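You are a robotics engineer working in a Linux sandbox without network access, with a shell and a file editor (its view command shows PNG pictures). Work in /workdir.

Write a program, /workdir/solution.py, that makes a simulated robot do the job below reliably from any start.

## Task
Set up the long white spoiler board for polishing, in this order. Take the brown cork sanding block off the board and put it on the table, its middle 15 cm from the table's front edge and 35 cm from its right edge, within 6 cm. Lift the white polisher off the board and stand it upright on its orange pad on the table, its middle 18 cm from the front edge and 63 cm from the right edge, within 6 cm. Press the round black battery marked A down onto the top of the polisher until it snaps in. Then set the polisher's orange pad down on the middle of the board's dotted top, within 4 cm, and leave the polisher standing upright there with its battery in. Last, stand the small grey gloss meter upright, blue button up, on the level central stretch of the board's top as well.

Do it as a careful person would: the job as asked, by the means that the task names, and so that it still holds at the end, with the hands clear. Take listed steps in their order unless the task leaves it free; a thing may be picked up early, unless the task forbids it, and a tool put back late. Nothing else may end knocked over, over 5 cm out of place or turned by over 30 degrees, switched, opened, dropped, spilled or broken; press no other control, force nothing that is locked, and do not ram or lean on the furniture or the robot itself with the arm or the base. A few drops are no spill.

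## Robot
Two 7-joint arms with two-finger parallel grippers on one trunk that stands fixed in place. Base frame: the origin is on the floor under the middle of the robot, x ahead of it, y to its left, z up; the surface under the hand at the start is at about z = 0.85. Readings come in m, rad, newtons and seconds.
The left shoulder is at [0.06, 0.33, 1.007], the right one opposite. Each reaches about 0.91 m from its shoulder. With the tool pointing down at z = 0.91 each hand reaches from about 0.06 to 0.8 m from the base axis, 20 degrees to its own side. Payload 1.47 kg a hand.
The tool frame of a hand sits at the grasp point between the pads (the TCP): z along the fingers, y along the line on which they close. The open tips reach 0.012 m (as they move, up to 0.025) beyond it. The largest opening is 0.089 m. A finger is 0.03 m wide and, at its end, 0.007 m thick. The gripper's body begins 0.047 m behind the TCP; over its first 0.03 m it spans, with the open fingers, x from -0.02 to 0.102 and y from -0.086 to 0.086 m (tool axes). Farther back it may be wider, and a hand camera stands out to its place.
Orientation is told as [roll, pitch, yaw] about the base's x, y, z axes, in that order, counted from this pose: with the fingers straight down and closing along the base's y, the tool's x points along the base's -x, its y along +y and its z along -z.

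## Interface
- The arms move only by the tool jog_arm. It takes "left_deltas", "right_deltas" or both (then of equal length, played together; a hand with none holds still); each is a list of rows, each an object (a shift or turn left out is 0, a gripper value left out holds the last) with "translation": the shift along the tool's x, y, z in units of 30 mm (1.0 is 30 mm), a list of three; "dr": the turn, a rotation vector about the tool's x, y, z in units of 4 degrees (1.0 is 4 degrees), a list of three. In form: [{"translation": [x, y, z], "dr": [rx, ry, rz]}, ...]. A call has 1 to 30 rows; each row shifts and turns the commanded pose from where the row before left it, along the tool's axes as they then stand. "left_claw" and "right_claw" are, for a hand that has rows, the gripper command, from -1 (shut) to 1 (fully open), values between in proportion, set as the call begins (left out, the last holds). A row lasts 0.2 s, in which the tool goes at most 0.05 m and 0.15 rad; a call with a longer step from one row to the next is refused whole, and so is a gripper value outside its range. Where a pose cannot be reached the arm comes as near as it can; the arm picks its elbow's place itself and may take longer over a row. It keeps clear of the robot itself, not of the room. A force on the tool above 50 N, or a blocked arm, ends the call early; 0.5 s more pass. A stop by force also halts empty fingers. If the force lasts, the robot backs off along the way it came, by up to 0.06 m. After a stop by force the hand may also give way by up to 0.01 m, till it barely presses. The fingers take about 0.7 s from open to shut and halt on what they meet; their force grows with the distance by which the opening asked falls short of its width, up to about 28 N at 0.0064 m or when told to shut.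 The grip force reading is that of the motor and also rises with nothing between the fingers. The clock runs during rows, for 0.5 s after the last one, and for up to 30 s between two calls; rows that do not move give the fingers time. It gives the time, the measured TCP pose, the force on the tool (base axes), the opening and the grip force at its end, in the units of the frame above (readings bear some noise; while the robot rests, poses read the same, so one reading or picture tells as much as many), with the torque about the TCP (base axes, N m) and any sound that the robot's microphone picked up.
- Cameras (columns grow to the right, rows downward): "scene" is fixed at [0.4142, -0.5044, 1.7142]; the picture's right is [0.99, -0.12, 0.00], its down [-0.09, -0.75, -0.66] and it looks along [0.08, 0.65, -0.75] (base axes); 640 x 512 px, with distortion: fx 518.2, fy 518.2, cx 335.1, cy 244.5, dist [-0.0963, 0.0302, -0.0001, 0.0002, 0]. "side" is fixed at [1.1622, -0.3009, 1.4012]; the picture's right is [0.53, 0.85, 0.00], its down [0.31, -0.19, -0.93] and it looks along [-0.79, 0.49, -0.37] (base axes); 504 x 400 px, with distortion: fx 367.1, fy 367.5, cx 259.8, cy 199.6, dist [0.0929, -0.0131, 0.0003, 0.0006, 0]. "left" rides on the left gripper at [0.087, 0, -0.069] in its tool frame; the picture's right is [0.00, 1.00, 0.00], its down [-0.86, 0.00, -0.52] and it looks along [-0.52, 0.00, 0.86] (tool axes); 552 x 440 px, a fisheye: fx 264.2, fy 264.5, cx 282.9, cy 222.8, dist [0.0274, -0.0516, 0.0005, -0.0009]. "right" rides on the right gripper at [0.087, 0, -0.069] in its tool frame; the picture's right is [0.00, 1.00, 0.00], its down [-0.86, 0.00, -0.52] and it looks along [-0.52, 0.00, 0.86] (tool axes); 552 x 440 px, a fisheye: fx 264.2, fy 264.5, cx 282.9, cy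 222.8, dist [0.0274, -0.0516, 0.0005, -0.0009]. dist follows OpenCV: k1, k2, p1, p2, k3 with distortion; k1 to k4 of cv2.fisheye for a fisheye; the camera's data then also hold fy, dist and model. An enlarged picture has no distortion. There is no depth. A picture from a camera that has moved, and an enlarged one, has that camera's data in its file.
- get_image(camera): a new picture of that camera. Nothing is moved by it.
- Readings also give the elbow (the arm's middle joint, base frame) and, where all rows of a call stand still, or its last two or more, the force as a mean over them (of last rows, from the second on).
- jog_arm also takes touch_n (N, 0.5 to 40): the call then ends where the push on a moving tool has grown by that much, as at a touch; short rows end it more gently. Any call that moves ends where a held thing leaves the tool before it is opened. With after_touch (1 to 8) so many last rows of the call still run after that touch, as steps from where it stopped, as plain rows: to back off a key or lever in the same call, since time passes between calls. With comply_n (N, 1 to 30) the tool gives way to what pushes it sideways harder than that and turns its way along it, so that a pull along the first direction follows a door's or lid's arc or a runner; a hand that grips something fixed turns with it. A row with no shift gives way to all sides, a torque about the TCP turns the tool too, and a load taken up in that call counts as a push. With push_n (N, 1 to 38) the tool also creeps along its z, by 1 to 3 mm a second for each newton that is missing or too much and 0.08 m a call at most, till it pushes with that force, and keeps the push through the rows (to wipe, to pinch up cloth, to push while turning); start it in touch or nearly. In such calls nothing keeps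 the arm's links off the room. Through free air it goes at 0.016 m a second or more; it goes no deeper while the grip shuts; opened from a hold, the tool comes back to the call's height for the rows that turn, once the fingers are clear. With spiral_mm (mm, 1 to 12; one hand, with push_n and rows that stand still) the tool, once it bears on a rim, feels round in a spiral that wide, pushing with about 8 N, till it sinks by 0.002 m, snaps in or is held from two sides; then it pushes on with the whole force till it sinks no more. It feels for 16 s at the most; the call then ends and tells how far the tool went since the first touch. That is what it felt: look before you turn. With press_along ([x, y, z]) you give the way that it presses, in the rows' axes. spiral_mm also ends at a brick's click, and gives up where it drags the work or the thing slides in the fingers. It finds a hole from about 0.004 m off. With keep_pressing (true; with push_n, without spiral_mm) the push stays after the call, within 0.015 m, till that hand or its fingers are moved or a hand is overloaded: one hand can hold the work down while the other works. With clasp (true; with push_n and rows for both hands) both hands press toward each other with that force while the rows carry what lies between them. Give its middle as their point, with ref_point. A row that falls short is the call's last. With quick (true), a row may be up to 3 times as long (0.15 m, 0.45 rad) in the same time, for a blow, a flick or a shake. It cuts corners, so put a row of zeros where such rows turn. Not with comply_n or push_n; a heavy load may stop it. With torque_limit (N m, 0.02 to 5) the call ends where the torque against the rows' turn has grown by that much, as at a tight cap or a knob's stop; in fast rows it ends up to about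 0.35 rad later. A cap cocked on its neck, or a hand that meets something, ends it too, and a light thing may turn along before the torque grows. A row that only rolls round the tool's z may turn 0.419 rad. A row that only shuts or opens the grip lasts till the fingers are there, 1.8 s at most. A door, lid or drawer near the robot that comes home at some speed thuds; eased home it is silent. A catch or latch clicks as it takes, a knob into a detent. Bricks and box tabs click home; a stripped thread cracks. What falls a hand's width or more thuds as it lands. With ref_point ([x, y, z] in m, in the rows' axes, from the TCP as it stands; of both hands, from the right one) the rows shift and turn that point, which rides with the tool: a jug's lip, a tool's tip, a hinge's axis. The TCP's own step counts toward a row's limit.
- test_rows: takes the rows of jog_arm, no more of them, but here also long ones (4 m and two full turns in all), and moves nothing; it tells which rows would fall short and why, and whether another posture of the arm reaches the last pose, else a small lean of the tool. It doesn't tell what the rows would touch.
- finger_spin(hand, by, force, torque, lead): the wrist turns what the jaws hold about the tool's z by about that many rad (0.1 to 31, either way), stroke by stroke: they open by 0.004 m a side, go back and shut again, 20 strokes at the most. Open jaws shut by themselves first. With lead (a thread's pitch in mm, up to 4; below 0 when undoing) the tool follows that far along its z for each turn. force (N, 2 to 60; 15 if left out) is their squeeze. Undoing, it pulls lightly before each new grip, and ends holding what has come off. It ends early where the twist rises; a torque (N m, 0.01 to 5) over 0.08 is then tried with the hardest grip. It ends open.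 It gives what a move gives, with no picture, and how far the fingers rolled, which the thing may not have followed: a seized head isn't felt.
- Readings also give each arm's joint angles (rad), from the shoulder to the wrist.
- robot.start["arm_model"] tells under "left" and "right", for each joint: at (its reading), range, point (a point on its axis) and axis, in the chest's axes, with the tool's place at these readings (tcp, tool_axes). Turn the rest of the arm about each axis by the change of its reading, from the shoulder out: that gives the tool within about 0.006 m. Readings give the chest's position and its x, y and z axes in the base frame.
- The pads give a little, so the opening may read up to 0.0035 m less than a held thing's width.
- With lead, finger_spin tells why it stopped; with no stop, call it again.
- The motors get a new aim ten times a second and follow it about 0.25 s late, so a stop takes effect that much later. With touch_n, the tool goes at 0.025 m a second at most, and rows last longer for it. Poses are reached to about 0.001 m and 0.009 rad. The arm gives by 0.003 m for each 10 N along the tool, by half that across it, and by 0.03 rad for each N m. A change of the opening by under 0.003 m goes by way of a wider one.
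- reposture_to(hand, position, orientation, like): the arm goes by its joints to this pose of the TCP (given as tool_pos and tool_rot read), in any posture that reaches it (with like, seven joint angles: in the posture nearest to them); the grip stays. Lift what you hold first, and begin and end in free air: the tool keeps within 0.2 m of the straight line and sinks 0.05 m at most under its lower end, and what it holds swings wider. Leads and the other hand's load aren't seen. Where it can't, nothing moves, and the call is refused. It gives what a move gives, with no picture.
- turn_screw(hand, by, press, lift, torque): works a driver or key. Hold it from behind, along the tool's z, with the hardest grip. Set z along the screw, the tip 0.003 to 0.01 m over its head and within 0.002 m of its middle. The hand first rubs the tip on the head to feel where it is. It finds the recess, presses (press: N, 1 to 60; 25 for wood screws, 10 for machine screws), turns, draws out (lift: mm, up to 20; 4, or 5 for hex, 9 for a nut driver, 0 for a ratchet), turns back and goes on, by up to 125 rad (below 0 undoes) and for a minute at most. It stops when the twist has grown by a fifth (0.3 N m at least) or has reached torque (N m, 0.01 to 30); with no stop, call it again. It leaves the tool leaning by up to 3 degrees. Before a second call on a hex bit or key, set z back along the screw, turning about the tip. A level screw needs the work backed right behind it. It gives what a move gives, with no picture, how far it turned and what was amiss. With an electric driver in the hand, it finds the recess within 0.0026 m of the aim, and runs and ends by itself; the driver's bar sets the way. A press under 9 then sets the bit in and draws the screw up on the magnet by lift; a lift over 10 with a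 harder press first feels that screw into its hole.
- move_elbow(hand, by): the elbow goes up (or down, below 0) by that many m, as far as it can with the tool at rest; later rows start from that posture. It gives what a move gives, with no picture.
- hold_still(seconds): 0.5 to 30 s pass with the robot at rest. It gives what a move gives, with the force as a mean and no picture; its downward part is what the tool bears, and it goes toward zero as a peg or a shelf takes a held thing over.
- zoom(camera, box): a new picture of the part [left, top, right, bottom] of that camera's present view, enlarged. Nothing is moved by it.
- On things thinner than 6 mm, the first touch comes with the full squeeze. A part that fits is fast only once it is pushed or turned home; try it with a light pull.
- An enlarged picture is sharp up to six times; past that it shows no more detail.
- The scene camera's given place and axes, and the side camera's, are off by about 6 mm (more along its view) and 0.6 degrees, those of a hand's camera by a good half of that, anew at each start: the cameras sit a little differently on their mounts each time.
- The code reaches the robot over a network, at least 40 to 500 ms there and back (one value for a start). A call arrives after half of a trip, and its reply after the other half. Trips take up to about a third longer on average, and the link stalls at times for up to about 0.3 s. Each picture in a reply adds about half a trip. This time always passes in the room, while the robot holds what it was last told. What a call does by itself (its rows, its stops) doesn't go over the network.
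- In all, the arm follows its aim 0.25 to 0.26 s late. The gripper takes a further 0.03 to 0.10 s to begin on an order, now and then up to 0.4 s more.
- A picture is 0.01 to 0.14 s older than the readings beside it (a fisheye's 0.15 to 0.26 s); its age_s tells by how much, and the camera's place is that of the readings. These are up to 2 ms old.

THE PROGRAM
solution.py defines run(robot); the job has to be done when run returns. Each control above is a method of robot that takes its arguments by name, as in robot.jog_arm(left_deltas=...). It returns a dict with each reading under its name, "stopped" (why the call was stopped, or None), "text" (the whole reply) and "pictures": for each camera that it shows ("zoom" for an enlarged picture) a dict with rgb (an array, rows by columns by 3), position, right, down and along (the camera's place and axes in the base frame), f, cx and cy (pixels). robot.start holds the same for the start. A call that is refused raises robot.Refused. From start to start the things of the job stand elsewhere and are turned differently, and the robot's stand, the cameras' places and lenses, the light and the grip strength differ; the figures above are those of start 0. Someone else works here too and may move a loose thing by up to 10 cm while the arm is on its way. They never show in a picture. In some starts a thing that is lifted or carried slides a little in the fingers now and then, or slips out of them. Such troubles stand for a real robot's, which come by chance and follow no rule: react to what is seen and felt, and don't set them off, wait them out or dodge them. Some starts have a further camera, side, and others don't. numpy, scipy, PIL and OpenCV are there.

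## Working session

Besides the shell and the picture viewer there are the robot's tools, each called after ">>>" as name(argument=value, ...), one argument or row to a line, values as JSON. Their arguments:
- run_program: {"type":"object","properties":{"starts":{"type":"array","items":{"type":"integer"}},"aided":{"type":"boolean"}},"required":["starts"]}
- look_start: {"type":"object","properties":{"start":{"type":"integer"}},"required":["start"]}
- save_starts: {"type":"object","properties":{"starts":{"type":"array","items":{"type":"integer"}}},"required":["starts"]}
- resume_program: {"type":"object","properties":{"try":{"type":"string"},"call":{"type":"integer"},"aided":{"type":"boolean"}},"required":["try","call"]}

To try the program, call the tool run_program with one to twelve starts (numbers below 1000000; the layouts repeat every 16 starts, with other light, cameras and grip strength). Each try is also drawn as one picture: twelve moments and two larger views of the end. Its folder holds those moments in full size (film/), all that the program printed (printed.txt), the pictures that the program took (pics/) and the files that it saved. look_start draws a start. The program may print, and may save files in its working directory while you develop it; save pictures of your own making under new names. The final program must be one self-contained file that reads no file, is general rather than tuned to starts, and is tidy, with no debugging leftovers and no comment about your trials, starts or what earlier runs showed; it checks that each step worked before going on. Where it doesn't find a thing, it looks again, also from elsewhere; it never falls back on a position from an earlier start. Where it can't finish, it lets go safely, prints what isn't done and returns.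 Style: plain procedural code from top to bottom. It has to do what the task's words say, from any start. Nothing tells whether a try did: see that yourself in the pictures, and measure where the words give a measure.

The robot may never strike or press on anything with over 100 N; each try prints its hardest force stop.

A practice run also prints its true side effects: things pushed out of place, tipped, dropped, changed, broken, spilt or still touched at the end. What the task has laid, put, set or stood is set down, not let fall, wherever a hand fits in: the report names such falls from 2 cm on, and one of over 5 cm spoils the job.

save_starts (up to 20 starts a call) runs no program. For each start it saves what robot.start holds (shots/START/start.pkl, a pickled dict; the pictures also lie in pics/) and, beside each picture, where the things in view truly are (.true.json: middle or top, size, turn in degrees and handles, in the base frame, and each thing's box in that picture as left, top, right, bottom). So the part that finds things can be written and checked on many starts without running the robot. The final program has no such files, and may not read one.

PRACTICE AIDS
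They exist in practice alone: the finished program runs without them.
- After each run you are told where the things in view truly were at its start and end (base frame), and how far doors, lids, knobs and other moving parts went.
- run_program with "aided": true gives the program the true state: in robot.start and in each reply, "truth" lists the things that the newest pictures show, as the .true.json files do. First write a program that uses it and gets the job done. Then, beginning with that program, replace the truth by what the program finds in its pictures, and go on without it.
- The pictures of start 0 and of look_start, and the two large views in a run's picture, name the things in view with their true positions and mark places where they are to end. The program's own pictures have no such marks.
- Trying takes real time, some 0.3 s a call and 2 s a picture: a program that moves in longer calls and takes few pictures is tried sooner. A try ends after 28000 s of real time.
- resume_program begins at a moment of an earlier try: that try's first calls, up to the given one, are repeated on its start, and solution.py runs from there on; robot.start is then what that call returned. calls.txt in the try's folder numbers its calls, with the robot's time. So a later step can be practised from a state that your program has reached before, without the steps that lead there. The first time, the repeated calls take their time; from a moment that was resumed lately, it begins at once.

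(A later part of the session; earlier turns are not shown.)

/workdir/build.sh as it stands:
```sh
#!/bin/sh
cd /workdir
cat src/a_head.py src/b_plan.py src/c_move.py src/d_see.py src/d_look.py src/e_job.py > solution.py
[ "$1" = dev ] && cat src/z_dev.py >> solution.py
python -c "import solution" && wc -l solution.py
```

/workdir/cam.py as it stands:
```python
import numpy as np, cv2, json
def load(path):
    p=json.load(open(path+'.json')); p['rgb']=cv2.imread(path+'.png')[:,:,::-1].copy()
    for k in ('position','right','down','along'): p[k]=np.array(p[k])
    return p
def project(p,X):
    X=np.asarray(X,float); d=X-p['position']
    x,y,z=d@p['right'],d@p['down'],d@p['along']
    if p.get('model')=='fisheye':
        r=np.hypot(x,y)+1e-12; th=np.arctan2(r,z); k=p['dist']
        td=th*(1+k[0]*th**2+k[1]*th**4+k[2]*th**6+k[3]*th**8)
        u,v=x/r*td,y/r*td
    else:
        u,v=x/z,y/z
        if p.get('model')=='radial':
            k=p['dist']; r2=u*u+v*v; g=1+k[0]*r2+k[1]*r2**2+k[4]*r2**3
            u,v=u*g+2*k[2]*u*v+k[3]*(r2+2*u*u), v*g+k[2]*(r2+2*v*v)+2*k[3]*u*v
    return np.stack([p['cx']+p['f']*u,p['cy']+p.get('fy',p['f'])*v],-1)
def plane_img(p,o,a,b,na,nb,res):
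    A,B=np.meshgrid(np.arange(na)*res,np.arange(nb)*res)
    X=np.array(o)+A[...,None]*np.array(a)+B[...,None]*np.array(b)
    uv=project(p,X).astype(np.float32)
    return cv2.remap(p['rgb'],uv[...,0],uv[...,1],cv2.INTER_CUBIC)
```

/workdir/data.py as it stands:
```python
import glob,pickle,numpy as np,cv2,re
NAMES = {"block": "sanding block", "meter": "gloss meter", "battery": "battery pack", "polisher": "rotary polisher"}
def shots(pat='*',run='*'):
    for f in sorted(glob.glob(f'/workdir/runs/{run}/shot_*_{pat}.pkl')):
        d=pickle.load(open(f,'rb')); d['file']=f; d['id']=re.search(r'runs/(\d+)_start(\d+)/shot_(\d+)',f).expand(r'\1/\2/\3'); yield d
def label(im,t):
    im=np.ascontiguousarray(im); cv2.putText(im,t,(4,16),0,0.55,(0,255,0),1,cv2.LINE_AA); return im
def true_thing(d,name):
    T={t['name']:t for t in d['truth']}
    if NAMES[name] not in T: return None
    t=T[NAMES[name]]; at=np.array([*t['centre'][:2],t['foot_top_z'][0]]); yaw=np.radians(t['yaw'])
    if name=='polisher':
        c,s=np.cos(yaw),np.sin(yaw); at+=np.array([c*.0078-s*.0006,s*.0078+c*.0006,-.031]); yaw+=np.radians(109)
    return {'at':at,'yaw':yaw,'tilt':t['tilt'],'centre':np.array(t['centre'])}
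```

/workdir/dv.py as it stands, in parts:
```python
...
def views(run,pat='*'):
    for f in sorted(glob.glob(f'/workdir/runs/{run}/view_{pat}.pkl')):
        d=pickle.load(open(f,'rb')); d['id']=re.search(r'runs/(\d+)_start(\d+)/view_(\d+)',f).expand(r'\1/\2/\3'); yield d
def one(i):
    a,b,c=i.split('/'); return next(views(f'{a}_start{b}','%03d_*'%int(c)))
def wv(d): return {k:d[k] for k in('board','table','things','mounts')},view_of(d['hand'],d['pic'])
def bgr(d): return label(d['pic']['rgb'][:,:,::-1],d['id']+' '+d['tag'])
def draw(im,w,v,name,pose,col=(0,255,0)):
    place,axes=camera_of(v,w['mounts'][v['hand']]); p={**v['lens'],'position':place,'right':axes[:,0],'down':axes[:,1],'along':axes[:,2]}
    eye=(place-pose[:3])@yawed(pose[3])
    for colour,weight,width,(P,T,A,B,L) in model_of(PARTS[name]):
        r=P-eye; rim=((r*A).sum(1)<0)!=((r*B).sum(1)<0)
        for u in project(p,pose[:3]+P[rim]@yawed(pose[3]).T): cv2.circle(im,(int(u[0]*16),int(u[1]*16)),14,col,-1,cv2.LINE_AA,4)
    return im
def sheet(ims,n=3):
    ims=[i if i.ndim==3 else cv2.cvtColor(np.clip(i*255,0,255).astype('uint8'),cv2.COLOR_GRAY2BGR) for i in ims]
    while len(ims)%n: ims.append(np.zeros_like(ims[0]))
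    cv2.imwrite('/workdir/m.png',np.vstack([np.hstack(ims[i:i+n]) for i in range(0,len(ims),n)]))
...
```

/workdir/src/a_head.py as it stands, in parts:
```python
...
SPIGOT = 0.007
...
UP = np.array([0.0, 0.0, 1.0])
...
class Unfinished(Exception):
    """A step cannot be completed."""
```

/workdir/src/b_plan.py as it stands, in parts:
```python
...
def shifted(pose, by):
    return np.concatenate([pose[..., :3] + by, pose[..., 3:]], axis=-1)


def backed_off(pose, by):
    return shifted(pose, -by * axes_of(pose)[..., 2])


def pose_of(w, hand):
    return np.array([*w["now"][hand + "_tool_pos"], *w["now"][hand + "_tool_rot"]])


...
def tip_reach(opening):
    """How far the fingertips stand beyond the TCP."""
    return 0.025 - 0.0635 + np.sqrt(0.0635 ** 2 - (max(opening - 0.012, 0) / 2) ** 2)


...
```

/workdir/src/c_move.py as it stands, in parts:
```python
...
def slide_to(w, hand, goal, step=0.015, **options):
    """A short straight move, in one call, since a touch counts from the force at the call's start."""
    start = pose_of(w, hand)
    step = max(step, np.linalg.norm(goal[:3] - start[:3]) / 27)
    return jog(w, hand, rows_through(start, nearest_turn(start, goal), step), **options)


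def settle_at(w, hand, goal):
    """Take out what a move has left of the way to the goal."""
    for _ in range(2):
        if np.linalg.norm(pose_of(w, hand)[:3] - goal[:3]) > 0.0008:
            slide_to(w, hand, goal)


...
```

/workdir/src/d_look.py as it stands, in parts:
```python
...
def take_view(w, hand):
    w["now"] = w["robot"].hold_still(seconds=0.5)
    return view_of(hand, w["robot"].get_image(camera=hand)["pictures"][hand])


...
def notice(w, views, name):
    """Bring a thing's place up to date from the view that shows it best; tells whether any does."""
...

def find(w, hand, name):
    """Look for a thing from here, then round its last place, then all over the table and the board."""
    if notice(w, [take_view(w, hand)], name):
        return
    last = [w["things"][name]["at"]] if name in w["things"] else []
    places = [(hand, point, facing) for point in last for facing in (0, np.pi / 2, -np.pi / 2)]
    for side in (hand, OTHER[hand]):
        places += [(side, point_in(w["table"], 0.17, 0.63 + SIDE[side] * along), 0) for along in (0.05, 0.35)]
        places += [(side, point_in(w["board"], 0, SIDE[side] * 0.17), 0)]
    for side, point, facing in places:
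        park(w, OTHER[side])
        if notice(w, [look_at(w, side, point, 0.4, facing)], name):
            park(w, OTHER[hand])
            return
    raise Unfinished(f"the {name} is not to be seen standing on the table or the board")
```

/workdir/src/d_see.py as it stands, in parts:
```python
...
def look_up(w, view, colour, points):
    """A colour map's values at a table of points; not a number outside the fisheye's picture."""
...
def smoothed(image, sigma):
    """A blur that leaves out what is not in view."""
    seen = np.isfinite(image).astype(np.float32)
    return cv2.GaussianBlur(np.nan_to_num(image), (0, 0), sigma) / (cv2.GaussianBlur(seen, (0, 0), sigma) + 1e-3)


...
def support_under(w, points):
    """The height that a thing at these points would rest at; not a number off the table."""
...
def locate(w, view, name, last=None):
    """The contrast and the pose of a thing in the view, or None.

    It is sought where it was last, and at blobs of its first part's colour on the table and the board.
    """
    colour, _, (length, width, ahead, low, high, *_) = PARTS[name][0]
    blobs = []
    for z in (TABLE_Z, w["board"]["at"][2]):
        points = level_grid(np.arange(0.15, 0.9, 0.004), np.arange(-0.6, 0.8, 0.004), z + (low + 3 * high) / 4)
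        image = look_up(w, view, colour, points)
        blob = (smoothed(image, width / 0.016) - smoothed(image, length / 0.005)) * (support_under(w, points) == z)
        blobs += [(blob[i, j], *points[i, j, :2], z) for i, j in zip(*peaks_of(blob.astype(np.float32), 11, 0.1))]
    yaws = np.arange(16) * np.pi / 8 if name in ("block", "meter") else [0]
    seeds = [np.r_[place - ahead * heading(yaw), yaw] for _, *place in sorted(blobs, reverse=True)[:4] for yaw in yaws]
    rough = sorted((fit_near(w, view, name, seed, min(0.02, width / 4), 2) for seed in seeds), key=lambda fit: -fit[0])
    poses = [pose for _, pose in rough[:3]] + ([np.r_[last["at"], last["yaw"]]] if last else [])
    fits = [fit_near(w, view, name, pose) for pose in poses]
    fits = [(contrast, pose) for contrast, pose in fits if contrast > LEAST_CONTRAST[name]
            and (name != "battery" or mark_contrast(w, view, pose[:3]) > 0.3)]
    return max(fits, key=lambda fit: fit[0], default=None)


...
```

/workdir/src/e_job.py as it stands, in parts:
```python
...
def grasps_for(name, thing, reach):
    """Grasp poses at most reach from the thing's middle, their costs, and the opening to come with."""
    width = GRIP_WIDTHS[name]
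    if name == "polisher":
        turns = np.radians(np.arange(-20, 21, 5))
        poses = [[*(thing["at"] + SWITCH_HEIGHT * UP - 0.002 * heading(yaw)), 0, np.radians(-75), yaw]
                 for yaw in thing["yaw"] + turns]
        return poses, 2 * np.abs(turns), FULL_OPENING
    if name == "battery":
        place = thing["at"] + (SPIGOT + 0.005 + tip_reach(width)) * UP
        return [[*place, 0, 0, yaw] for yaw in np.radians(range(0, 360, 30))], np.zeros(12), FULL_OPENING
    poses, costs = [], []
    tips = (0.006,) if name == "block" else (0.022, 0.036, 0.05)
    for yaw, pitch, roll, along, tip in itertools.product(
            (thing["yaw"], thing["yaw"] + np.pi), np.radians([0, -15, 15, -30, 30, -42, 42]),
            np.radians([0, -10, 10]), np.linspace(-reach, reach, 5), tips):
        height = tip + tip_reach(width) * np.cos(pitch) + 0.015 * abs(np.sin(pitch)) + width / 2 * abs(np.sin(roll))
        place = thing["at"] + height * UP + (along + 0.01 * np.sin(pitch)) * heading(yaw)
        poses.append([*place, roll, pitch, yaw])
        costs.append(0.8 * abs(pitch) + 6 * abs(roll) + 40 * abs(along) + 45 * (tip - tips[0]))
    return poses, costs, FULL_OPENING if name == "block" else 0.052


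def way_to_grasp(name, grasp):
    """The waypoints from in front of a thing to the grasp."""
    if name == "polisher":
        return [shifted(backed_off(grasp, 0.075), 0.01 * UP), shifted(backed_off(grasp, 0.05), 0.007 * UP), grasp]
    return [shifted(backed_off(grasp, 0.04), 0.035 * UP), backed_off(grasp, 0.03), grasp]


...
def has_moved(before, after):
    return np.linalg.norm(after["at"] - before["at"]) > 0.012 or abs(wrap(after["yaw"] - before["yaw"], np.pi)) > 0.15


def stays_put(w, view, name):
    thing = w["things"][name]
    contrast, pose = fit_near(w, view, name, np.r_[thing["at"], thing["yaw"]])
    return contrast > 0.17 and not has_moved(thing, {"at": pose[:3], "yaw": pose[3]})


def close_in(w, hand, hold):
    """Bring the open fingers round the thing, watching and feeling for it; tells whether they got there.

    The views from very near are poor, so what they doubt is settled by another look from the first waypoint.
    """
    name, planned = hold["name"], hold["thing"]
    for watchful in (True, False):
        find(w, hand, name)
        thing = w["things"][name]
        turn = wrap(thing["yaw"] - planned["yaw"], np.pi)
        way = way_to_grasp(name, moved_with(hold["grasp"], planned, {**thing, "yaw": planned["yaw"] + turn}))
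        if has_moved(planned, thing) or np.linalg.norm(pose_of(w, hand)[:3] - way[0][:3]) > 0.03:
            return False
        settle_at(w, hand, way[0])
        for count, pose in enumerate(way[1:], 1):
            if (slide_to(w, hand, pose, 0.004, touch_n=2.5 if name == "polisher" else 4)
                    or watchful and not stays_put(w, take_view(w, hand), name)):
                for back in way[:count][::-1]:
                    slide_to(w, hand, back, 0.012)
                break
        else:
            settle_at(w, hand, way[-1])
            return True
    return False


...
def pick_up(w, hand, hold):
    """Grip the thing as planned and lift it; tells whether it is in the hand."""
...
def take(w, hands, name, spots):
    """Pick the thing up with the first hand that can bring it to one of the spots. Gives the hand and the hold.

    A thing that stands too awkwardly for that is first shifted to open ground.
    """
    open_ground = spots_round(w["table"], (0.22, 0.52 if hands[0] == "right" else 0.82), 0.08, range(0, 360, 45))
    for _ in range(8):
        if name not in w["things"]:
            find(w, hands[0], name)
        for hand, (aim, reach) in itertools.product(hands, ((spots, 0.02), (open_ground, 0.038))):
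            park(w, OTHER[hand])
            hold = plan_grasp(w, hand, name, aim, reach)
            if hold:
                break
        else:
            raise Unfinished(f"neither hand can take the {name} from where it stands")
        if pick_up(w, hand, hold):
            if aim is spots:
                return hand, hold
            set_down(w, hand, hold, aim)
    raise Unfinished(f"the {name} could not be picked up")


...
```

```bash
cd /workdir; python rep.py 013 | cut -c1-900; grep -v '^   locate' runs/013_start220/dev.log | tail -9| cut -c1-200
```

```text
013_start214 views 36 | NOPLAN right meter 0.02 None ; staged meter ; jog {'touch_n': 4} stopped in row 8 (right hand): the force on the tool changed None [ 0.6415 -0.2089  0.9325] [-0.5, -0.2, -0.7] 0.0519 ; jog {'touch_n': 4} stopped in row 8 (right hand): the force on the tool changed None [ 0.6412 -0.2078  0.9326] [-1.5, 0.1, -0.5] 0.0519 ; NOPLAN right meter 0.02 None ; staged meter ; jog {'touch_n': 4} stopped in row 8 (right hand): the force on the tool changed None [ 0.6413 -0.2086  0.9307] [-0.5, -0.2, 0.1] 0.0515 ; jog {'touch_n': 4} stopped in row 8 (right hand): the force on the tool changed None [ 0.6413 -0.2081  0.9314] [-0.7, -1.0, -0.5] 0.0521 ; NOPLAN right meter 0.02 None ; staged meter ; 36:look_from-check_all polisher err [3.7 3.7] 9.7 tilt 1
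013_start215 views 31 | jog {} stopped in row 10 (left hand): the held thing left the tool; None [0.3943 0.251  1.0618] [0.8, 0.3, 1.8] 0.0004 ; NOTRAVEL left [ 0.38   0.162  1.124  0.    -0.002  2.614] stopped in row 10 (left hand): the held thing left t ; NOSEAT False
013_start216 views 26 | 
013_start218 views 27 | 
013_start219 views 26 | 
013_start220 views 21 | 21:find-close_in meter err [249.4 844.2] -26.6 tilt 0 ; NOPLAN right meter 0.02 None ; NOPLAN right meter 0.038 None ; NOPLAN left meter 0.02 None ; NOPLAN left meter 0.038 None
013_start221 views 35 | jog {} stopped in row 10 (left hand): the held thing left the tool; None [0.3966 0.2014 1.0628] [-1.0, -0.4, 1.6] 0.0 ; NOTRAVEL left [ 0.381  0.111  1.124  0.    -0.003  2.614] stopped in row 10 (left hand): the held thing left t ; NOSEAT False ; jog {'touch_n': 7.8} stopped in row 10 (left hand): the held thing left the tool; None [0.3955 0.2307 0.9275] [-0.1, 0.0, -0.2] 0.0 ; 35:look_from-check_all meter err [ 2.9 -0.4] 6.9 tilt 0
013_start222 views 30 | jog {'touch_n': 7.8} stopped in row 10 (left hand): the held thing left the tool; None [0.4187 0.2679 0.9181] [-0.5, -0.2, 0.2] 0.0
013_start223 views 30 | jog {'touch_n': 7.8} stopped in row 10 (left hand): the held thing left the tool; None [0.3703 0.3192 0.9273] [0.1, 0.3, 0.4] 0.0
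013_start224 views 26 | 
013_start225 views 27 | DOUBT meter
view 20 find-set_down left t=312 [ 0.636  0.208  1.109  0.002 -1.311  0.429]
  notice polisher True [0.7035 0.2396 0.96  ] 15 err [-0.3  2.3  0. ] 9.5 tilt 1
plan right meter 0.02 [ 0.53  -0.077  0.9    0.    -0.733 -4.411]
view 21 find-close_in right t=342 [ 0.538 -0.105  0.964  0.    -0.735  1.874]
  notice meter True [0.7544 0.6992 0.96  ] 257 err [249.4 844.2 110. ] -26.6 tilt 0
NOPLAN right meter 0.02 None
NOPLAN right meter 0.038 None
NOPLAN left meter 0.02 None
NOPLAN left meter 0.038 None
```

```bash
cd /workdir; python - <<'E'
from dv import *
d=one('013/220/21'); w,v=wv(d); f=locate(w,v,'meter',d['things']['meter']); print(f)
ims=[draw(bgr(d),w,v,'meter',f[1])]
for r in ('013_start214','013_start215','013_start221'):
    print(r,[ (d['id'][-3:],d['tag']) for d in views(r) if 'lost' in d['tag']])
ims+=[bgr(one('013/214/21')),bgr(one('013/214/22'))]
for r in('013_start215','013_start221'): ims+=[bgr(d) for d in views(r) if 'lost' in d['tag']]
sheet(ims)
E
grep -v '^   locate' runs/013_start214/dev.log | sed -n '/NOPLAN/,$p' | head -44 | cut -c1-150
```

```text
(np.float64(0.6094654935615189), array([0.754, 0.699, 0.96 , 4.493]))
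013_start214 []
013_start215 [('016', 'find-is_lost')]
013_start221 [('016', 'find-is_lost'), ('021', 'find-is_lost')]
NOPLAN right meter 0.02 None
plan right meter 0.038 [ 0.641 -0.208  0.93   0.175  0.262 -1.389]
view 21 find-close_in right t=335 [ 0.636 -0.22   1.002  0.174  0.265 -1.391]
  notice meter True [ 0.6346 -0.1679  0.85  ] 280 err [ 0.6  0.1 -0. ] -0.1 tilt 0
view 22 close_in-pick_up right t=343 [ 0.638 -0.217  0.959  0.175  0.265 -1.399]
  jog {'touch_n': 4} stopped in row 8 (right hand): the force on the tool changed None [ 0.6415 -0.2089  0.9325] [-0.5, -0.2, -0.7] 0.0519
view 23 find-close_in right t=350 [ 0.636 -0.218  1.002  0.171  0.257 -1.401]
  notice meter True [ 0.6343 -0.1677  0.85  ] 280 err [ 0.3  0.3 -0. ] 0.0 tilt 0
  jog {'touch_n': 4} stopped in row 8 (right hand): the force on the tool changed None [ 0.6412 -0.2078  0.9326] [-1.5, 0.1, -0.5] 0.0519
NOPLAN right meter 0.02 None
plan right meter 0.038 [ 0.641 -0.208  0.93   0.175  0.262 -1.396]
view 24 find-close_in right t=377 [ 0.637 -0.219  1.003  0.176  0.262 -1.395]
  notice meter True [ 0.6345 -0.1678  0.85  ] 280 err [ 0.5  0.2 -0. ] -0.1 tilt 0
view 25 close_in-pick_up right t=383 [ 0.637 -0.217  0.959  0.167  0.259 -1.401]
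  jog {'touch_n': 4} stopped in row 8 (right hand): the force on the tool changed None [ 0.6413 -0.2086  0.9307] [-0.5, -0.2, 0.1] 0.0515
view 26 find-close_in right t=391 [ 0.637 -0.219  1.003  0.173  0.267 -1.394]
  notice meter True [ 0.6344 -0.1679  0.85  ] 280 err [ 0.4  0.1 -0. ] -0.1 tilt 0
  jog {'touch_n': 4} stopped in row 8 (right hand): the force on the tool changed None [ 0.6413 -0.2081  0.9314] [-0.7, -1.0, -0.5] 0.0521
NOPLAN right meter 0.02 None
plan right meter 0.038 [ 0.641 -0.208  0.93   0.175  0.262 -1.397]
view 27 find-close_in right t=415 [ 0.636 -0.22   1.003  0.171  0.26  -1.393]
  notice meter True [ 0.6345 -0.1678  0.85  ] 280 err [ 0.5  0.2 -0. ] -0.2 tilt 0
view 28 close_in-pick_up right t=423 [ 0.638 -0.217  0.958  0.18   0.256 -1.4  ]
view 29 close_in-pick_up right t=427 [ 0.641 -0.208  0.931  0.175  0.269 -1.402]
  jog {'touch_n': 6.2} stopped in row 22 (right hand): the force on the tool change None [ 0.4826 -0.0217  0.9325] [0.0, 0.0, -1.8] 0.0392
view 30 find-set_down right t=452 [ 0.482 -0.032  1.006  0.     0.262 -1.574]
  notice meter True [0.4762 0.0189 0.85  ] 272 err [ 1.2 -0.1 -0. ] -0.4 tilt 0
plan right meter 0.02 [ 0.476  0.012  0.9    0.    -0.733 -4.685]
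view 31 find-close_in right t=474 [ 0.477 -0.015  0.964  0.002 -0.728  1.597]
  notice meter True [0.4732 0.0177 0.85  ] 272 err [-1.8 -1.3 -0. ] -0.4 tilt 0
view 32 close_in-pick_up right t=483 [ 0.474 -0.009  0.923  0.    -0.737  1.597]
view 33 close_in-pick_up right t=487 [ 0.474  0.011  0.899  0.001 -0.728  1.595]
  jog {'touch_n': 6.2} stopped in row 23 (right hand): the force on the tool change None [0.7016 0.073  1.0093] [-1.2, 1.0, -2.7] 0.038
view 34 find-set_down right t=510 [ 0.693  0.048  1.075  0.    -0.728  1.22 ]
  notice meter True [0.7026 0.0798 0.96  ] 250 err [-1.4 -1.2  0. ] 0.1 tilt 0
view 35 look_from-check_all right t=527 [ 0.361 -0.25   1.27   0.002  0.002  0.   ]
view 36 look_from-check_all left t=535 [ 0.46   0.2    1.27   0.002 -0.354  0.   ]
  notice meter True [0.7053 0.0796 0.96  ] 250 err [ 1.3 -1.4  0. ] 0.1 tilt 0
  notice block True [ 0.4113 -0.1498  0.85  ] 135 err [-0.7  0.2 -0. ] -0.5 tilt 0
  notice polisher True [0.7085 0.242  0.96  ] 16 err [3.7 3.7 0. ] 9.7 tilt 1
mark 0.49
mark 0.76
```

View /workdir/m.png

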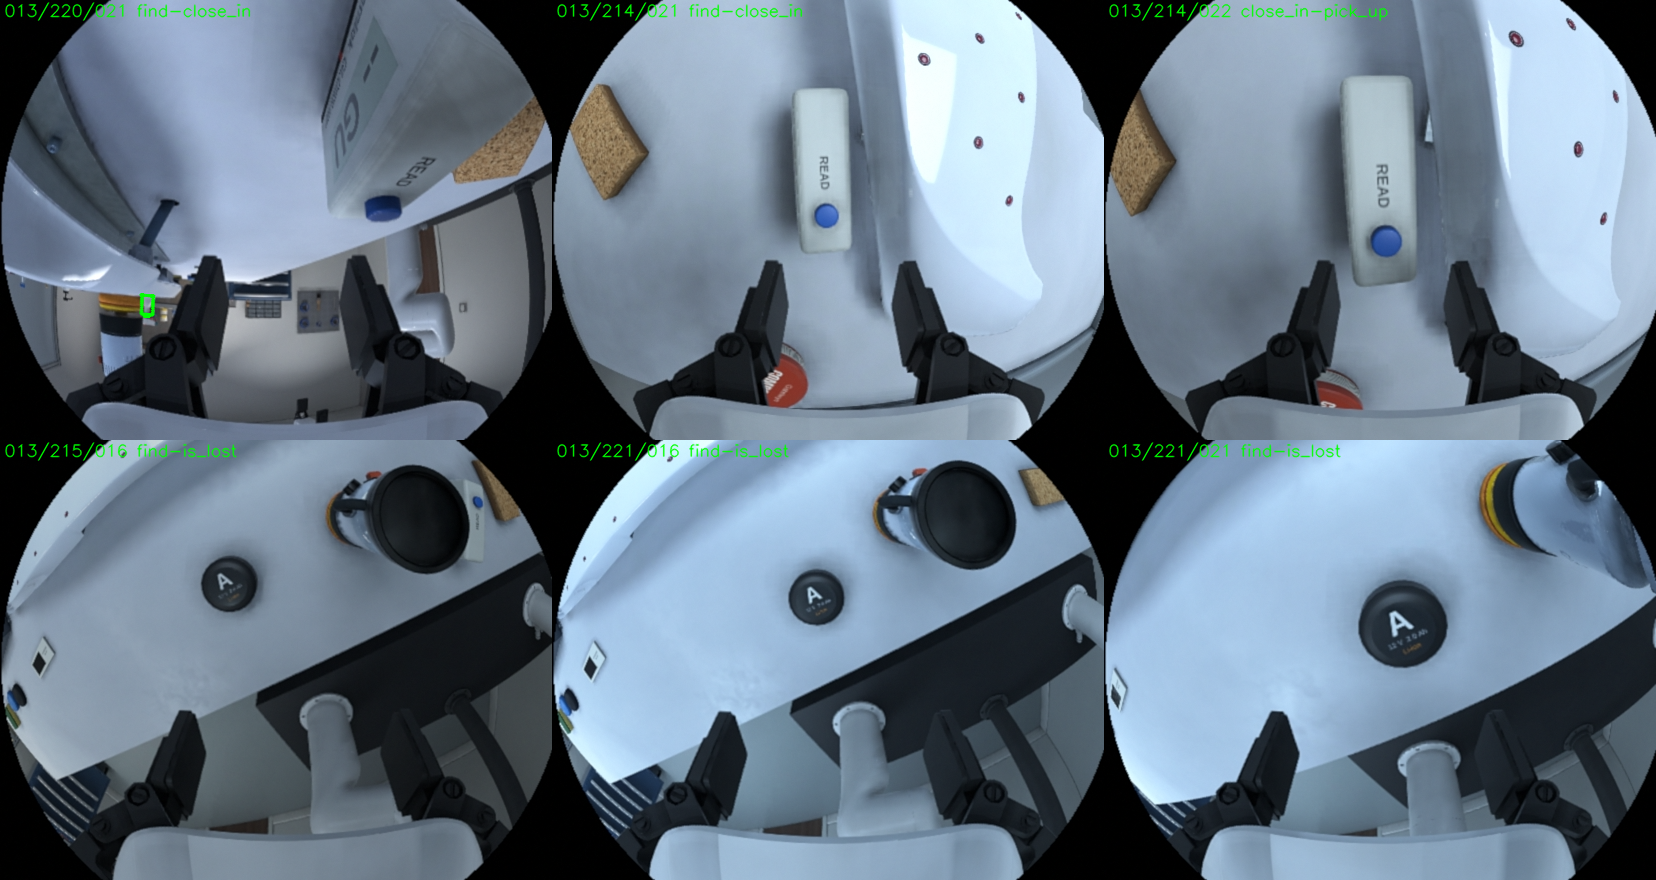

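```bash
cd /workdir; python - <<'E'
s=open('src/d_see.py').read()
s=s.replace('''    It is sought where it was last, and at blobs of its first part's colour on the table and the board.
    """''','''    It is sought where it was last, and at blobs of its first part's colour on the table and the board,
    but not where the view only grazes them.
    """''')
s=s.replace('''        image = look_up(w, view, colour, points)
        blob = (smoothed(image, width / 0.016) - smoothed(image, length / 0.005)) * (support_under(w, points) == z)
''','''        image = look_up(w, view, colour, points)
        blob = smoothed(image, width / 0.016) - smoothed(image, length / 0.005)
        eye = view["given"][0]
        in_range = np.linalg.norm((points - eye)[..., :2], axis=-1) < 0.15 + 1.2 * (eye[2] - z)
        blob *= in_range & (support_under(w, points) == z)
''')
open('src/d_see.py','w').write(s)

s=open('src/d_look.py').read()
s=s.replace('''def find(w, hand, name):
    """Look for a thing from here, then round its last place, then all over the table and the board."""
    if notice(w, [take_view(w, hand)], name):
        return
''','''def search(w, hand, name):
    """Look for a thing round its last place, then all over the table and the board."""
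''')
s+='''def find(w, hand, name):
    if not notice(w, [take_view(w, hand)], name):
        search(w, hand, name)


'''
open('src/d_look.py','w').write(s)

s=open('src/e_job.py').read()
s=s.replace('''            if (slide_to(w, hand, pose, 0.004, touch_n=2.5 if name == "polisher" else 4)
                    or watchful and not stays_put(w, take_view(w, hand), name)):
''','''            slide_to(w, hand, pose, 0.004, touch_n=2.5 if name == "polisher" else 4)
            held_up = np.linalg.norm(pose_of(w, hand)[:3] - pose[:3]) > 0.005
            if held_up or watchful and not stays_put(w, take_view(w, hand), name):
''')
s=s.replace('''        else:
            settle_at(w, hand, way[-1])
            return True
''','''        else:
            if name == "battery":
                settle_at(w, hand, way[-1])
            return True
''')
s=s.replace('''            if hold:
                break
        else:
            raise Unfinished(f"neither hand can take the {name} from where it stands")
        if pick_up(w, hand, hold):
''','''            if hold:
                break
        if hold is None:
            before = w["things"][name]
            search(w, hands[0], name)
            if not has_moved(before, w["things"][name]):
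                raise Unfinished(f"neither hand can take the {name} from where it stands")
        elif pick_up(w, hand, hold):
''')
s=s.replace("(SPIGOT + 0.005 + tip_reach(width))","(SPIGOT + 0.003 + tip_reach(width))")
s=s.replace('''            find(w, hands[0], name)
    battery_foot''','''            search(w, hands[0], name)
    battery_foot''')
s=s.replace('''        if name not in w["things"]:
            find(w, hands[0], name)''','''        if name not in w["things"]:
            search(w, hands[0], name)''')
s=s.replace('''    return [shifted(backed_off(grasp, 0.04), 0.035 * UP), backed_off(grasp, 0.03), grasp]''','''    return [shifted(backed_off(grasp, 0.04), 0.045 * UP), backed_off(grasp, 0.03), grasp]''')
open('src/e_job.py','w').write(s)
E
./build.sh dev; python - <<'E'
from dv import *
d=one('013/220/21'); w,v=wv(d); print(locate(w,v,'meter',d['things']['meter']))
E
```

```text
1201 solution.py
(np.float64(0.5674208707495794), array([ 0.505, -0.146,  0.85 ,  1.825]))
```

>>> run_program(
  starts=[220,214,326,327,328,329,330,331,332,333],
  aided=true,
)

```text
start 220: the program ran to its end; ended at 422 s after 159 calls; force stops 0; side effects: none; picture: runs/014_start220/film.png
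truly, at the start (base frame, m): sanding block middle [0.683, 0.247, 0.975], turned -22.0 degrees; front table strip top [0.39, 0.48, 0.85], turned -90.0 degrees; rotary polisher middle [0.68, 0.061, 1.077], turned -121.0 degrees; spoiler top top [0.705, 0.24, 0.96], turned -90.0 degrees; gloss meter middle [0.527, -0.071, 0.883], turned 107.0 degrees; read button middle [0.519, -0.044, 0.919], slid to -0.0 (shut 0.0, open 0.003); battery pack middle [0.42, 0.32, 0.865], turned -90.0 degrees; speed dial middle [0.715, 0.059, 1.078], turned to 50.0 degrees (shut 0.0, open 100.0)
truly, at the end (base frame, m): sanding block middle [0.413, -0.15, 0.865], turned -44.0 degrees; front table strip top [0.39, 0.48, 0.85], turned -90.0 degrees; rotary polisher middle [0.703, 0.245, 1.076], turned -104.0 degrees; spoiler top top [0.705, 0.24, 0.96], turned -90.0 degrees; gloss meter middle [0.706, 0.08, 0.993], turned 70.0 degrees; battery pack middle [0.7, 0.238, 1.172], turned -90.0 degrees
truly, parts that move: read button slides from 0 (shut) to 3 (open) mm: -0 at the start, -0 to -0 on the way, -0 at the end; speed dial turns from 0 (shut) to 100 (open) degrees: 50 at the start, 50 to 50 on the way, 50 at the end; polisher switch slides from 0 (shut) to 10 (open) mm: -0 at the start, -0 to -0 on the way, -0 at the end; yellow backing plate turns from 0 (shut) to 360 (open) degrees: 0 at the start, 0 to 1.6 on the way, 1.6 at the end
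The board is set up for polishing.

start 214: the program ran to its end; ended at 325 s after 129 calls; force stops 0; side effects: none; picture: runs/014_start214/film.png
truly, at the start (base frame, m): sanding block middle [0.706, 0.368, 0.975], turned -39.0 degrees; front table strip top [0.39, 0.48, 0.85], turned -90.0 degrees; rotary polisher middle [0.68, 0.061, 1.077], turned -121.0 degrees; spoiler top top [0.705, 0.24, 0.96], turned -90.0 degrees; gloss meter middle [0.634, -0.168, 0.883], turned -80.0 degrees; battery pack middle [0.42, 0.32, 0.865], turned -90.0 degrees
truly, at the end (base frame, m): sanding block middle [0.409, -0.15, 0.865], turned -46.0 degrees; front table strip top [0.39, 0.48, 0.85], turned -90.0 degrees; rotary polisher middle [0.705, 0.246, 1.076], turned -101.0 degrees; spoiler top top [0.705, 0.24, 0.96], turned -90.0 degrees; gloss meter middle [0.634, -0.168, 0.883], turned -80.0 degrees; battery pack middle [0.702, 0.239, 1.172], turned -90.0 degrees
truly, parts that move: yellow backing plate turns from 0 (shut) to 360 (open) degrees: 0 at the start, 0 to 0.5 on the way, 0.5 at the end; read button slides from 0 (shut) to 3 (open) mm: -0 at the start, -0 to -0 on the way, -0 at the end; polisher switch slides from 0 (shut) to 10 (open) mm: -0 at the start, -0 to -0 on the way, -0 at the end; speed dial turns from 0 (shut) to 100 (open) degrees: 50 at the start, 50 to 50 on the way, 50 at the end
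Stopped: neither hand can take the meter from where it stands. Not done: meter on the board, last check.

start 326: the program ran to its end; ended at 480 s after 188 calls; force stops 0; side effects: none; picture: runs/014_start326/film.png
truly, at the start (base frame, m): sanding block middle [0.706, 0.368, 0.975], turned -39.0 degrees; front table strip top [0.39, 0.48, 0.85], turned -90.0 degrees; rotary polisher middle [0.68, 0.061, 1.077], turned -121.0 degrees; spoiler top top [0.705, 0.24, 0.96], turned -90.0 degrees; gloss meter middle [0.634, -0.168, 0.883], turned -80.0 degrees; battery pack middle [0.42, 0.32, 0.865], turned -90.0 degrees
truly, at the end (base frame, m): sanding block middle [0.41, -0.15, 0.865], turned -45.0 degrees; front table strip top [0.39, 0.48, 0.85], turned -90.0 degrees; rotary polisher middle [0.705, 0.246, 1.076], turned -104.0 degrees; spoiler top top [0.705, 0.24, 0.96], turned -90.0 degrees; gloss meter middle [0.703, 0.075, 0.993], turned -110.0 degrees; battery pack middle [0.701, 0.239, 1.172], turned -91.0 degrees
truly, parts that move: yellow backing plate turns from 0 (shut) to 360 (open) degrees: 0 at the start, 0 to 0.9 on the way, 0.9 at the end; read button slides from 0 (shut) to 3 (open) mm: -0 at the start, -0 to -0 on the way, -0 at the end; polisher switch slides from 0 (shut) to 10 (open) mm: -0 at the start, -0 to -0 on the way, -0 at the end; speed dial turns from 0 (shut) to 100 (open) degrees: 50 at the start, 50 to 50 on the way, 50 at the end
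The board is set up for polishing.

start 327: the program ran to its end; ended at 428 s after 158 calls; force stops 0; side effects: none; picture: runs/014_start327/film.png
truly, at the start (base frame, m): sanding block middle [0.698, 0.408, 0.975], turned 3.0 degrees; front table strip top [0.39, 0.48, 0.85], turned -90.0 degrees; rotary polisher middle [0.68, 0.061, 1.077], turned -121.0 degrees; spoiler top top [0.705, 0.24, 0.96], turned -90.0 degrees; gloss meter middle [0.383, -0.022, 0.883], turned -26.0 degrees; read button middle [0.408, -0.034, 0.919], slid to -0.0 (shut 0.0, open 0.003); battery pack middle [0.42, 0.32, 0.865], turned -90.0 degrees; speed dial middle [0.715, 0.059, 1.078], turned to 50.0 degrees (shut 0.0, open 100.0)
truly, at the end (base frame, m): sanding block middle [0.412, -0.151, 0.865], turned 0.0 degrees; front table strip top [0.39, 0.48, 0.85], turned -90.0 degrees; rotary polisher middle [0.704, 0.243, 1.076], turned -102.0 degrees; spoiler top top [0.705, 0.24, 0.96], turned -90.0 degrees; gloss meter middle [0.703, 0.078, 0.993], turned 70.0 degrees; battery pack middle [0.701, 0.236, 1.172], turned -89.0 degrees
truly, parts that move: read button slides from 0 (shut) to 3 (open) mm: -0 at the start, -0 to -0 on the way, -0 at the end; speed dial turns from 0 (shut) to 100 (open) degrees: 50 at the start, 50 to 50 on the way, 50 at the end; yellow backing plate turns from 0 (shut) to 360 (open) degrees: 0 at the start, 0 to 1.1 on the way, 1.1 at the end; polisher switch slides from 0 (shut) to 10 (open) mm: -0 at the start, -0 to -0 on the way, -0 at the end
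The board is set up for polishing.

start 328: the program ran to its end; ended at 435 s after 162 calls; force stops 0; side effects: none; picture: runs/014_start328/film.png
truly, at the start (base frame, m): sanding block middle [0.724, 0.26, 0.975], turned 157.0 degrees; front table strip top [0.39, 0.43, 0.85], turned -90.0 degrees; rotary polisher middle [0.68, 0.011, 1.077], turned -121.0 degrees; spoiler top top [0.705, 0.19, 0.96], turned -90.0 degrees; gloss meter middle [0.564, -0.281, 0.883], turned 8.0 degrees
truly, at the end (base frame, m): sanding block middle [0.408, -0.203, 0.865], turned 134.0 degrees; front table strip top [0.39, 0.43, 0.85], turned -90.0 degrees; rotary polisher middle [0.708, 0.199, 1.076], turned -104.0 degrees; spoiler top top [0.705, 0.19, 0.96], turned -90.0 degrees; gloss meter middle [0.702, 0.033, 0.993], turned 70.0 degrees
truly, parts that move: read button slides from 0 (shut) to 3 (open) mm: -0 at the start, -0 to -0 on the way, -0 at the end; speed dial turns from 0 (shut) to 100 (open) degrees: 50 at the start, 50 to 50 on the way, 50 at the end; polisher switch slides from 0 (shut) to 10 (open) mm: -0 at the start, -0 to -0 on the way, -0 at the end; yellow backing plate turns from 0 (shut) to 360 (open) degrees: 0 at the start, 0 to 1.4 on the way, 1.1 at the end
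The board is set up for polishing.

start 329: the program ran to its end; ended at 432 s after 159 calls; force stops 0; side effects: none; picture: runs/014_start329/film.png
truly, at the start (base frame, m): sanding block middle [0.72, 0.184, 0.975], turned 13.0 degrees; front table strip top [0.44, 0.43, 0.85], turned -90.0 degrees; rotary polisher middle [0.73, 0.011, 1.077], turned -121.0 degrees; spoiler top top [0.755, 0.19, 0.96], turned -90.0 degrees; gloss meter middle [0.6, -0.127, 0.883], turned -66.0 degrees
truly, at the end (base frame, m): sanding block middle [0.462, -0.201, 0.865], turned 0.0 degrees; front table strip top [0.44, 0.43, 0.85], turned -90.0 degrees; rotary polisher middle [0.755, 0.195, 1.076], turned -108.0 degrees; spoiler top top [0.755, 0.19, 0.96], turned -90.0 degrees; gloss meter middle [0.755, 0.03, 0.993], turned 50.0 degrees
truly, parts that move: read button slides from 0 (shut) to 3 (open) mm: -0 at the start, -0 to -0 on the way, -0 at the end; yellow backing plate turns from 0 (shut) to 360 (open) degrees: 0 at the start, 0 to 0.4 on the way, 0.4 at the end; polisher switch slides from 0 (shut) to 10 (open) mm: -0 at the start, -0 to -0 on the way, -0 at the end; speed dial turns from 0 (shut) to 100 (open) degrees: 50 at the start, 50 to 50 on the way, 50 at the end
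The board is set up for polishing.

start 330: the program ran to its end; ended at 483 s after 161 calls; force stops 0; side effects: none; picture: runs/014_start330/film.png
truly, at the start (base frame, m): sanding block middle [0.753, 0.282, 0.975], turned 142.0 degrees; front table strip top [0.44, 0.43, 0.85], turned -90.0 degrees; rotary polisher middle [0.73, 0.011, 1.077], turned -121.0 degrees; spoiler top top [0.755, 0.19, 0.96], turned -90.0 degrees; gloss meter middle [0.538, -0.064, 0.883], turned -54.0 degrees; read button middle [0.555, -0.087, 0.919], slid to -0.0 (shut 0.0, open 0.003)
truly, at the end (base frame, m): sanding block middle [0.459, -0.201, 0.865], turned 90.0 degrees; front table strip top [0.44, 0.43, 0.85], turned -90.0 degrees; rotary polisher middle [0.754, 0.195, 1.077], turned -103.0 degrees; spoiler top top [0.755, 0.19, 0.96], turned -90.0 degrees; gloss meter middle [0.753, 0.03, 0.993], turned 50.0 degrees
truly, parts that move: read button slides from 0 (shut) to 3 (open) mm: -0 at the start, -0 to -0 on the way, -0 at the end; yellow backing plate turns from 0 (shut) to 360 (open) degrees: 0 at the start, -0.3 to 0.3 on the way, -0.3 at the end; polisher switch slides from 0 (shut) to 10 (open) mm: -0 at the start, -0 to -0 on the way, -0 at the end; speed dial turns from 0 (shut) to 100 (open) degrees: 50 at the start, 50 to 50 on the way, 50 at the end
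The board is set up for polishing.

start 331: the program ran to its end; ended at 485 s after 190 calls; force stops 0; side effects: none; picture: runs/014_start331/film.png
truly, at the start (base frame, m): sanding block middle [0.719, 0.317, 0.975], turned -154.0 degrees; front table strip top [0.44, 0.48, 0.85], turned -90.0 degrees; rotary polisher middle [0.73, 0.061, 1.077], turned -121.0 degrees; spoiler top top [0.755, 0.24, 0.96], turned -90.0 degrees; gloss meter middle [0.492, -0.034, 0.883], turned -11.0 degrees; read button middle [0.519, -0.039, 0.919], slid to -0.0 (shut 0.0, open 0.003)
truly, at the end (base frame, m): sanding block middle [0.46, -0.153, 0.865], turned 179.0 degrees; front table strip top [0.44, 0.48, 0.85], turned -90.0 degrees; rotary polisher middle [0.754, 0.244, 1.076], turned -103.0 degrees; spoiler top top [0.755, 0.24, 0.96], turned -90.0 degrees; gloss meter middle [0.752, 0.08, 0.993], turned 50.0 degrees
truly, parts that move: read button slides from 0 (shut) to 3 (open) mm: -0 at the start, -0 to -0 on the way, -0 at the end; speed dial turns from 0 (shut) to 100 (open) degrees: 50 at the start, 50 to 50 on the way, 50 at the end; polisher switch slides from 0 (shut) to 10 (open) mm: -0 at the start, -0 to -0 on the way, -0 at the end; yellow backing plate turns from 0 (shut) to 360 (open) degrees: 0 at the start, -0.6 to 0 on the way, -0.2 at the end
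The battery is not in the fingers; looking for it again.
The board is set up for polishing.

start 332: the program ran to its end; ended at 598 s after 268 calls; force stops 0; side effects: none; picture: runs/014_start332/film.png
truly, at the start (base frame, m): sanding block middle [0.683, 0.247, 0.975], turned -22.0 degrees; front table strip top [0.39, 0.48, 0.85], turned -90.0 degrees; rotary polisher middle [0.68, 0.061, 1.077], turned -121.0 degrees; spoiler top top [0.705, 0.24, 0.96], turned -90.0 degrees; gloss meter middle [0.527, -0.071, 0.883], turned 107.0 degrees; read button middle [0.519, -0.044, 0.919], slid to -0.0 (shut 0.0, open 0.003); battery pack middle [0.42, 0.32, 0.865], turned -90.0 degrees; speed dial middle [0.715, 0.059, 1.078], turned to 50.0 degrees (shut 0.0, open 100.0)
truly, at the end (base frame, m): sanding block middle [0.409, -0.152, 0.865], turned 0.0 degrees; front table strip top [0.39, 0.48, 0.85], turned -90.0 degrees; rotary polisher middle [0.702, 0.244, 1.076], turned -103.0 degrees; spoiler top top [0.705, 0.24, 0.96], turned -90.0 degrees; gloss meter middle [0.594, -0.049, 0.883], turned 110.0 degrees; battery pack middle [0.699, 0.237, 1.172], turned -91.0 degrees
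truly, parts that move: read button slides from 0 (shut) to 3 (open) mm: -0 at the start, -0 to -0 on the way, -0 at the end; speed dial turns from 0 (shut) to 100 (open) degrees: 50 at the start, 50 to 50 on the way, 50 at the end; yellow backing plate turns from 0 (shut) to 360 (open) degrees: 0 at the start, -0.3 to 0.2 on the way, -0.3 at the end; polisher switch slides from 0 (shut) to 10 (open) mm: -0 at the start, -0 to -0 on the way, -0 at the end
Stopped: the meter could not be picked up. Not done: meter on the board, last check.

start 333: the program ran to its end; ended at 440 s after 159 calls; force stops 0; side effects: none; picture: runs/014_start333/film.png
truly, at the start (base frame, m): sanding block middle [0.738, 0.258, 0.975], turned -96.0 degrees; front table strip top [0.39, 0.43, 0.85], turned -90.0 degrees; rotary polisher middle [0.68, 0.011, 1.077], turned -121.0 degrees; spoiler top top [0.705, 0.19, 0.96], turned -90.0 degrees; gloss meter middle [0.573, -0.126, 0.883], turned 75.0 degrees; read button middle [0.58, -0.099, 0.919], slid to -0.0 (shut 0.0, open 0.003)
truly, at the end (base frame, m): sanding block middle [0.411, -0.2, 0.865], turned -92.0 degrees; front table strip top [0.39, 0.43, 0.85], turned -90.0 degrees; rotary polisher middle [0.705, 0.196, 1.076], turned -104.0 degrees; gloss meter middle [0.705, 0.029, 0.993], turned 70.0 degrees
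truly, parts that move: read button slides from 0 (shut) to 3 (open) mm: -0 at the start, -0 to -0 on the way, -0 at the end; speed dial turns from 0 (shut) to 100 (open) degrees: 50 at the start, 50 to 50 on the way, 50 at the end; yellow backing plate turns from 0 (shut) to 360 (open) degrees: 0 at the start, 0 to 0.8 on the way, 0.8 at the end; polisher switch slides from 0 (shut) to 10 (open) mm: -0 at the start, -0 to -0 on the way, -0 at the end
The board is set up for polishing.
```

```bash
cd /workdir; python rep.py 014 | grep -v 332 | cut -c1-400; grep -v '^   locate' runs/014_start332/dev.log | sed -n '/plan right/,$p' | head -24 | cut -c1-150; python - <<'E'
from dv import *
D=[d for d in views('014_start332') if d['hand']=='right'][2:]
sheet([bgr(d) for d in D[:3]])
E
```

```text
014_start214 views 21 | NOPLAN right meter 0.02 None ; NOPLAN right meter 0.038 None ; NOPLAN left meter 0.02 None ; NOPLAN left meter 0.038 None
014_start220 views 26 | 26:look_from-check_all polisher err [3.8 3.7] 9.7 tilt 1
014_start326 views 31 | NOPLAN right meter 0.02 None ; staged meter ; DOUBT meter
014_start327 views 26 | 
014_start328 views 26 | 
014_start329 views 26 | 
014_start330 views 26 | 
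014_start331 views 32 | jog {} stopped in row 15 (left hand): the held thing left the tool; thud [0.4353 0.1829 1.1379] [-0.7, -0.9, 0.4] 0.0 ; NOTRAVEL left [ 0.438  0.16   1.121 -0.     0.001  2.62 ] stopped in row 15 (left hand): the held thing left t ; NOSEAT False ; 17:find-fit_battery polisher unseen
014_start333 views 26 | 
plan right meter 0.02 [ 0.529 -0.078  0.9    0.    -0.733 -4.412]
view 21 find-close_in right t=320 [ 0.535 -0.103  0.974 -0.003 -0.735  1.875]
  notice meter True [ 0.594  -0.0477  0.85  ] 109 err [-0.   1.3 -0. ] -0.5 tilt 0
plan right meter 0.02 [ 0.589 -0.034  0.931 -0.175  0.524 -4.372]
view 22 find-close_in right t=334 [ 0.578 -0.017  1.01  -0.171  0.525  1.91 ]
  notice meter True [ 0.593  -0.0486  0.85  ] 110 err [-1.   0.4 -0. ] -0.2 tilt 0
view 23 close_in-pick_up right t=342 [ 0.579 -0.022  0.957 -0.171  0.525  1.918]
  jog {'touch_n': 4} stopped in row 7 (right hand): the force on the tool changed None [ 0.5836 -0.0288  0.9437] [0.5, 0.1, -0.6] 0.0521
view 24 find-close_in right t=348 [ 0.575 -0.019  1.012 -0.169  0.522  1.921]
  notice meter True [ 0.5935 -0.0486  0.85  ] 110 err [-0.5  0.4 -0. ] -0.3 tilt 0
  jog {'touch_n': 4} stopped in row 6 (right hand): the force on the tool changed None [ 0.5836 -0.0292  0.9439] [-1.4, -0.3, 0.7] 0.0516
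plan right meter 0.02 [ 0.588 -0.033  0.931 -0.175  0.733 -4.368]
view 25 find-close_in right t=375 [ 0.573 -0.011  1.006 -0.176  0.729  1.915]
  notice meter True [ 0.5928 -0.0486  0.85  ] 110 err [-1.2  0.4 -0. ] -0.5 tilt 0
view 26 close_in-pick_up right t=384 [ 0.577 -0.016  0.953 -0.176  0.732  1.908]
  jog {'touch_n': 4} stopped in row 6 (right hand): the force on the tool changed None [ 0.5815 -0.024   0.943 ] [-1.0, -0.4, 1.6] 0.052
view 27 find-close_in right t=390 [ 0.572 -0.011  1.004 -0.173  0.731  1.909]
  notice meter True [ 0.5929 -0.0484  0.85  ] 109 err [-1.1  0.6 -0. ] -0.6 tilt 0
  jog {'touch_n': 4} stopped in row 6 (right hand): the force on the tool changed None [ 0.5811 -0.0239  0.9423] [-1.1, 0.1, 0.3] 0.0515
plan right meter 0.02 [ 0.591 -0.042  0.931 -0.175  0.733 -4.373]
view 28 find-close_in right t=416 [ 0.576 -0.021  1.006 -0.174  0.735  1.907]
  notice meter True [ 0.5931 -0.0484  0.85  ] 110 err [-0.9  0.6 -0. ] -0.0 tilt 0
view 29 close_in-pick_up right t=424 [ 0.58  -0.025  0.953 -0.175  0.736  1.923]
  jog {'touch_n': 4} stopped in row 5 (right hand): the force on the tool changed None [ 0.5839 -0.0329  0.9441] [0.1, 0.1, 0.4] 0.052
```

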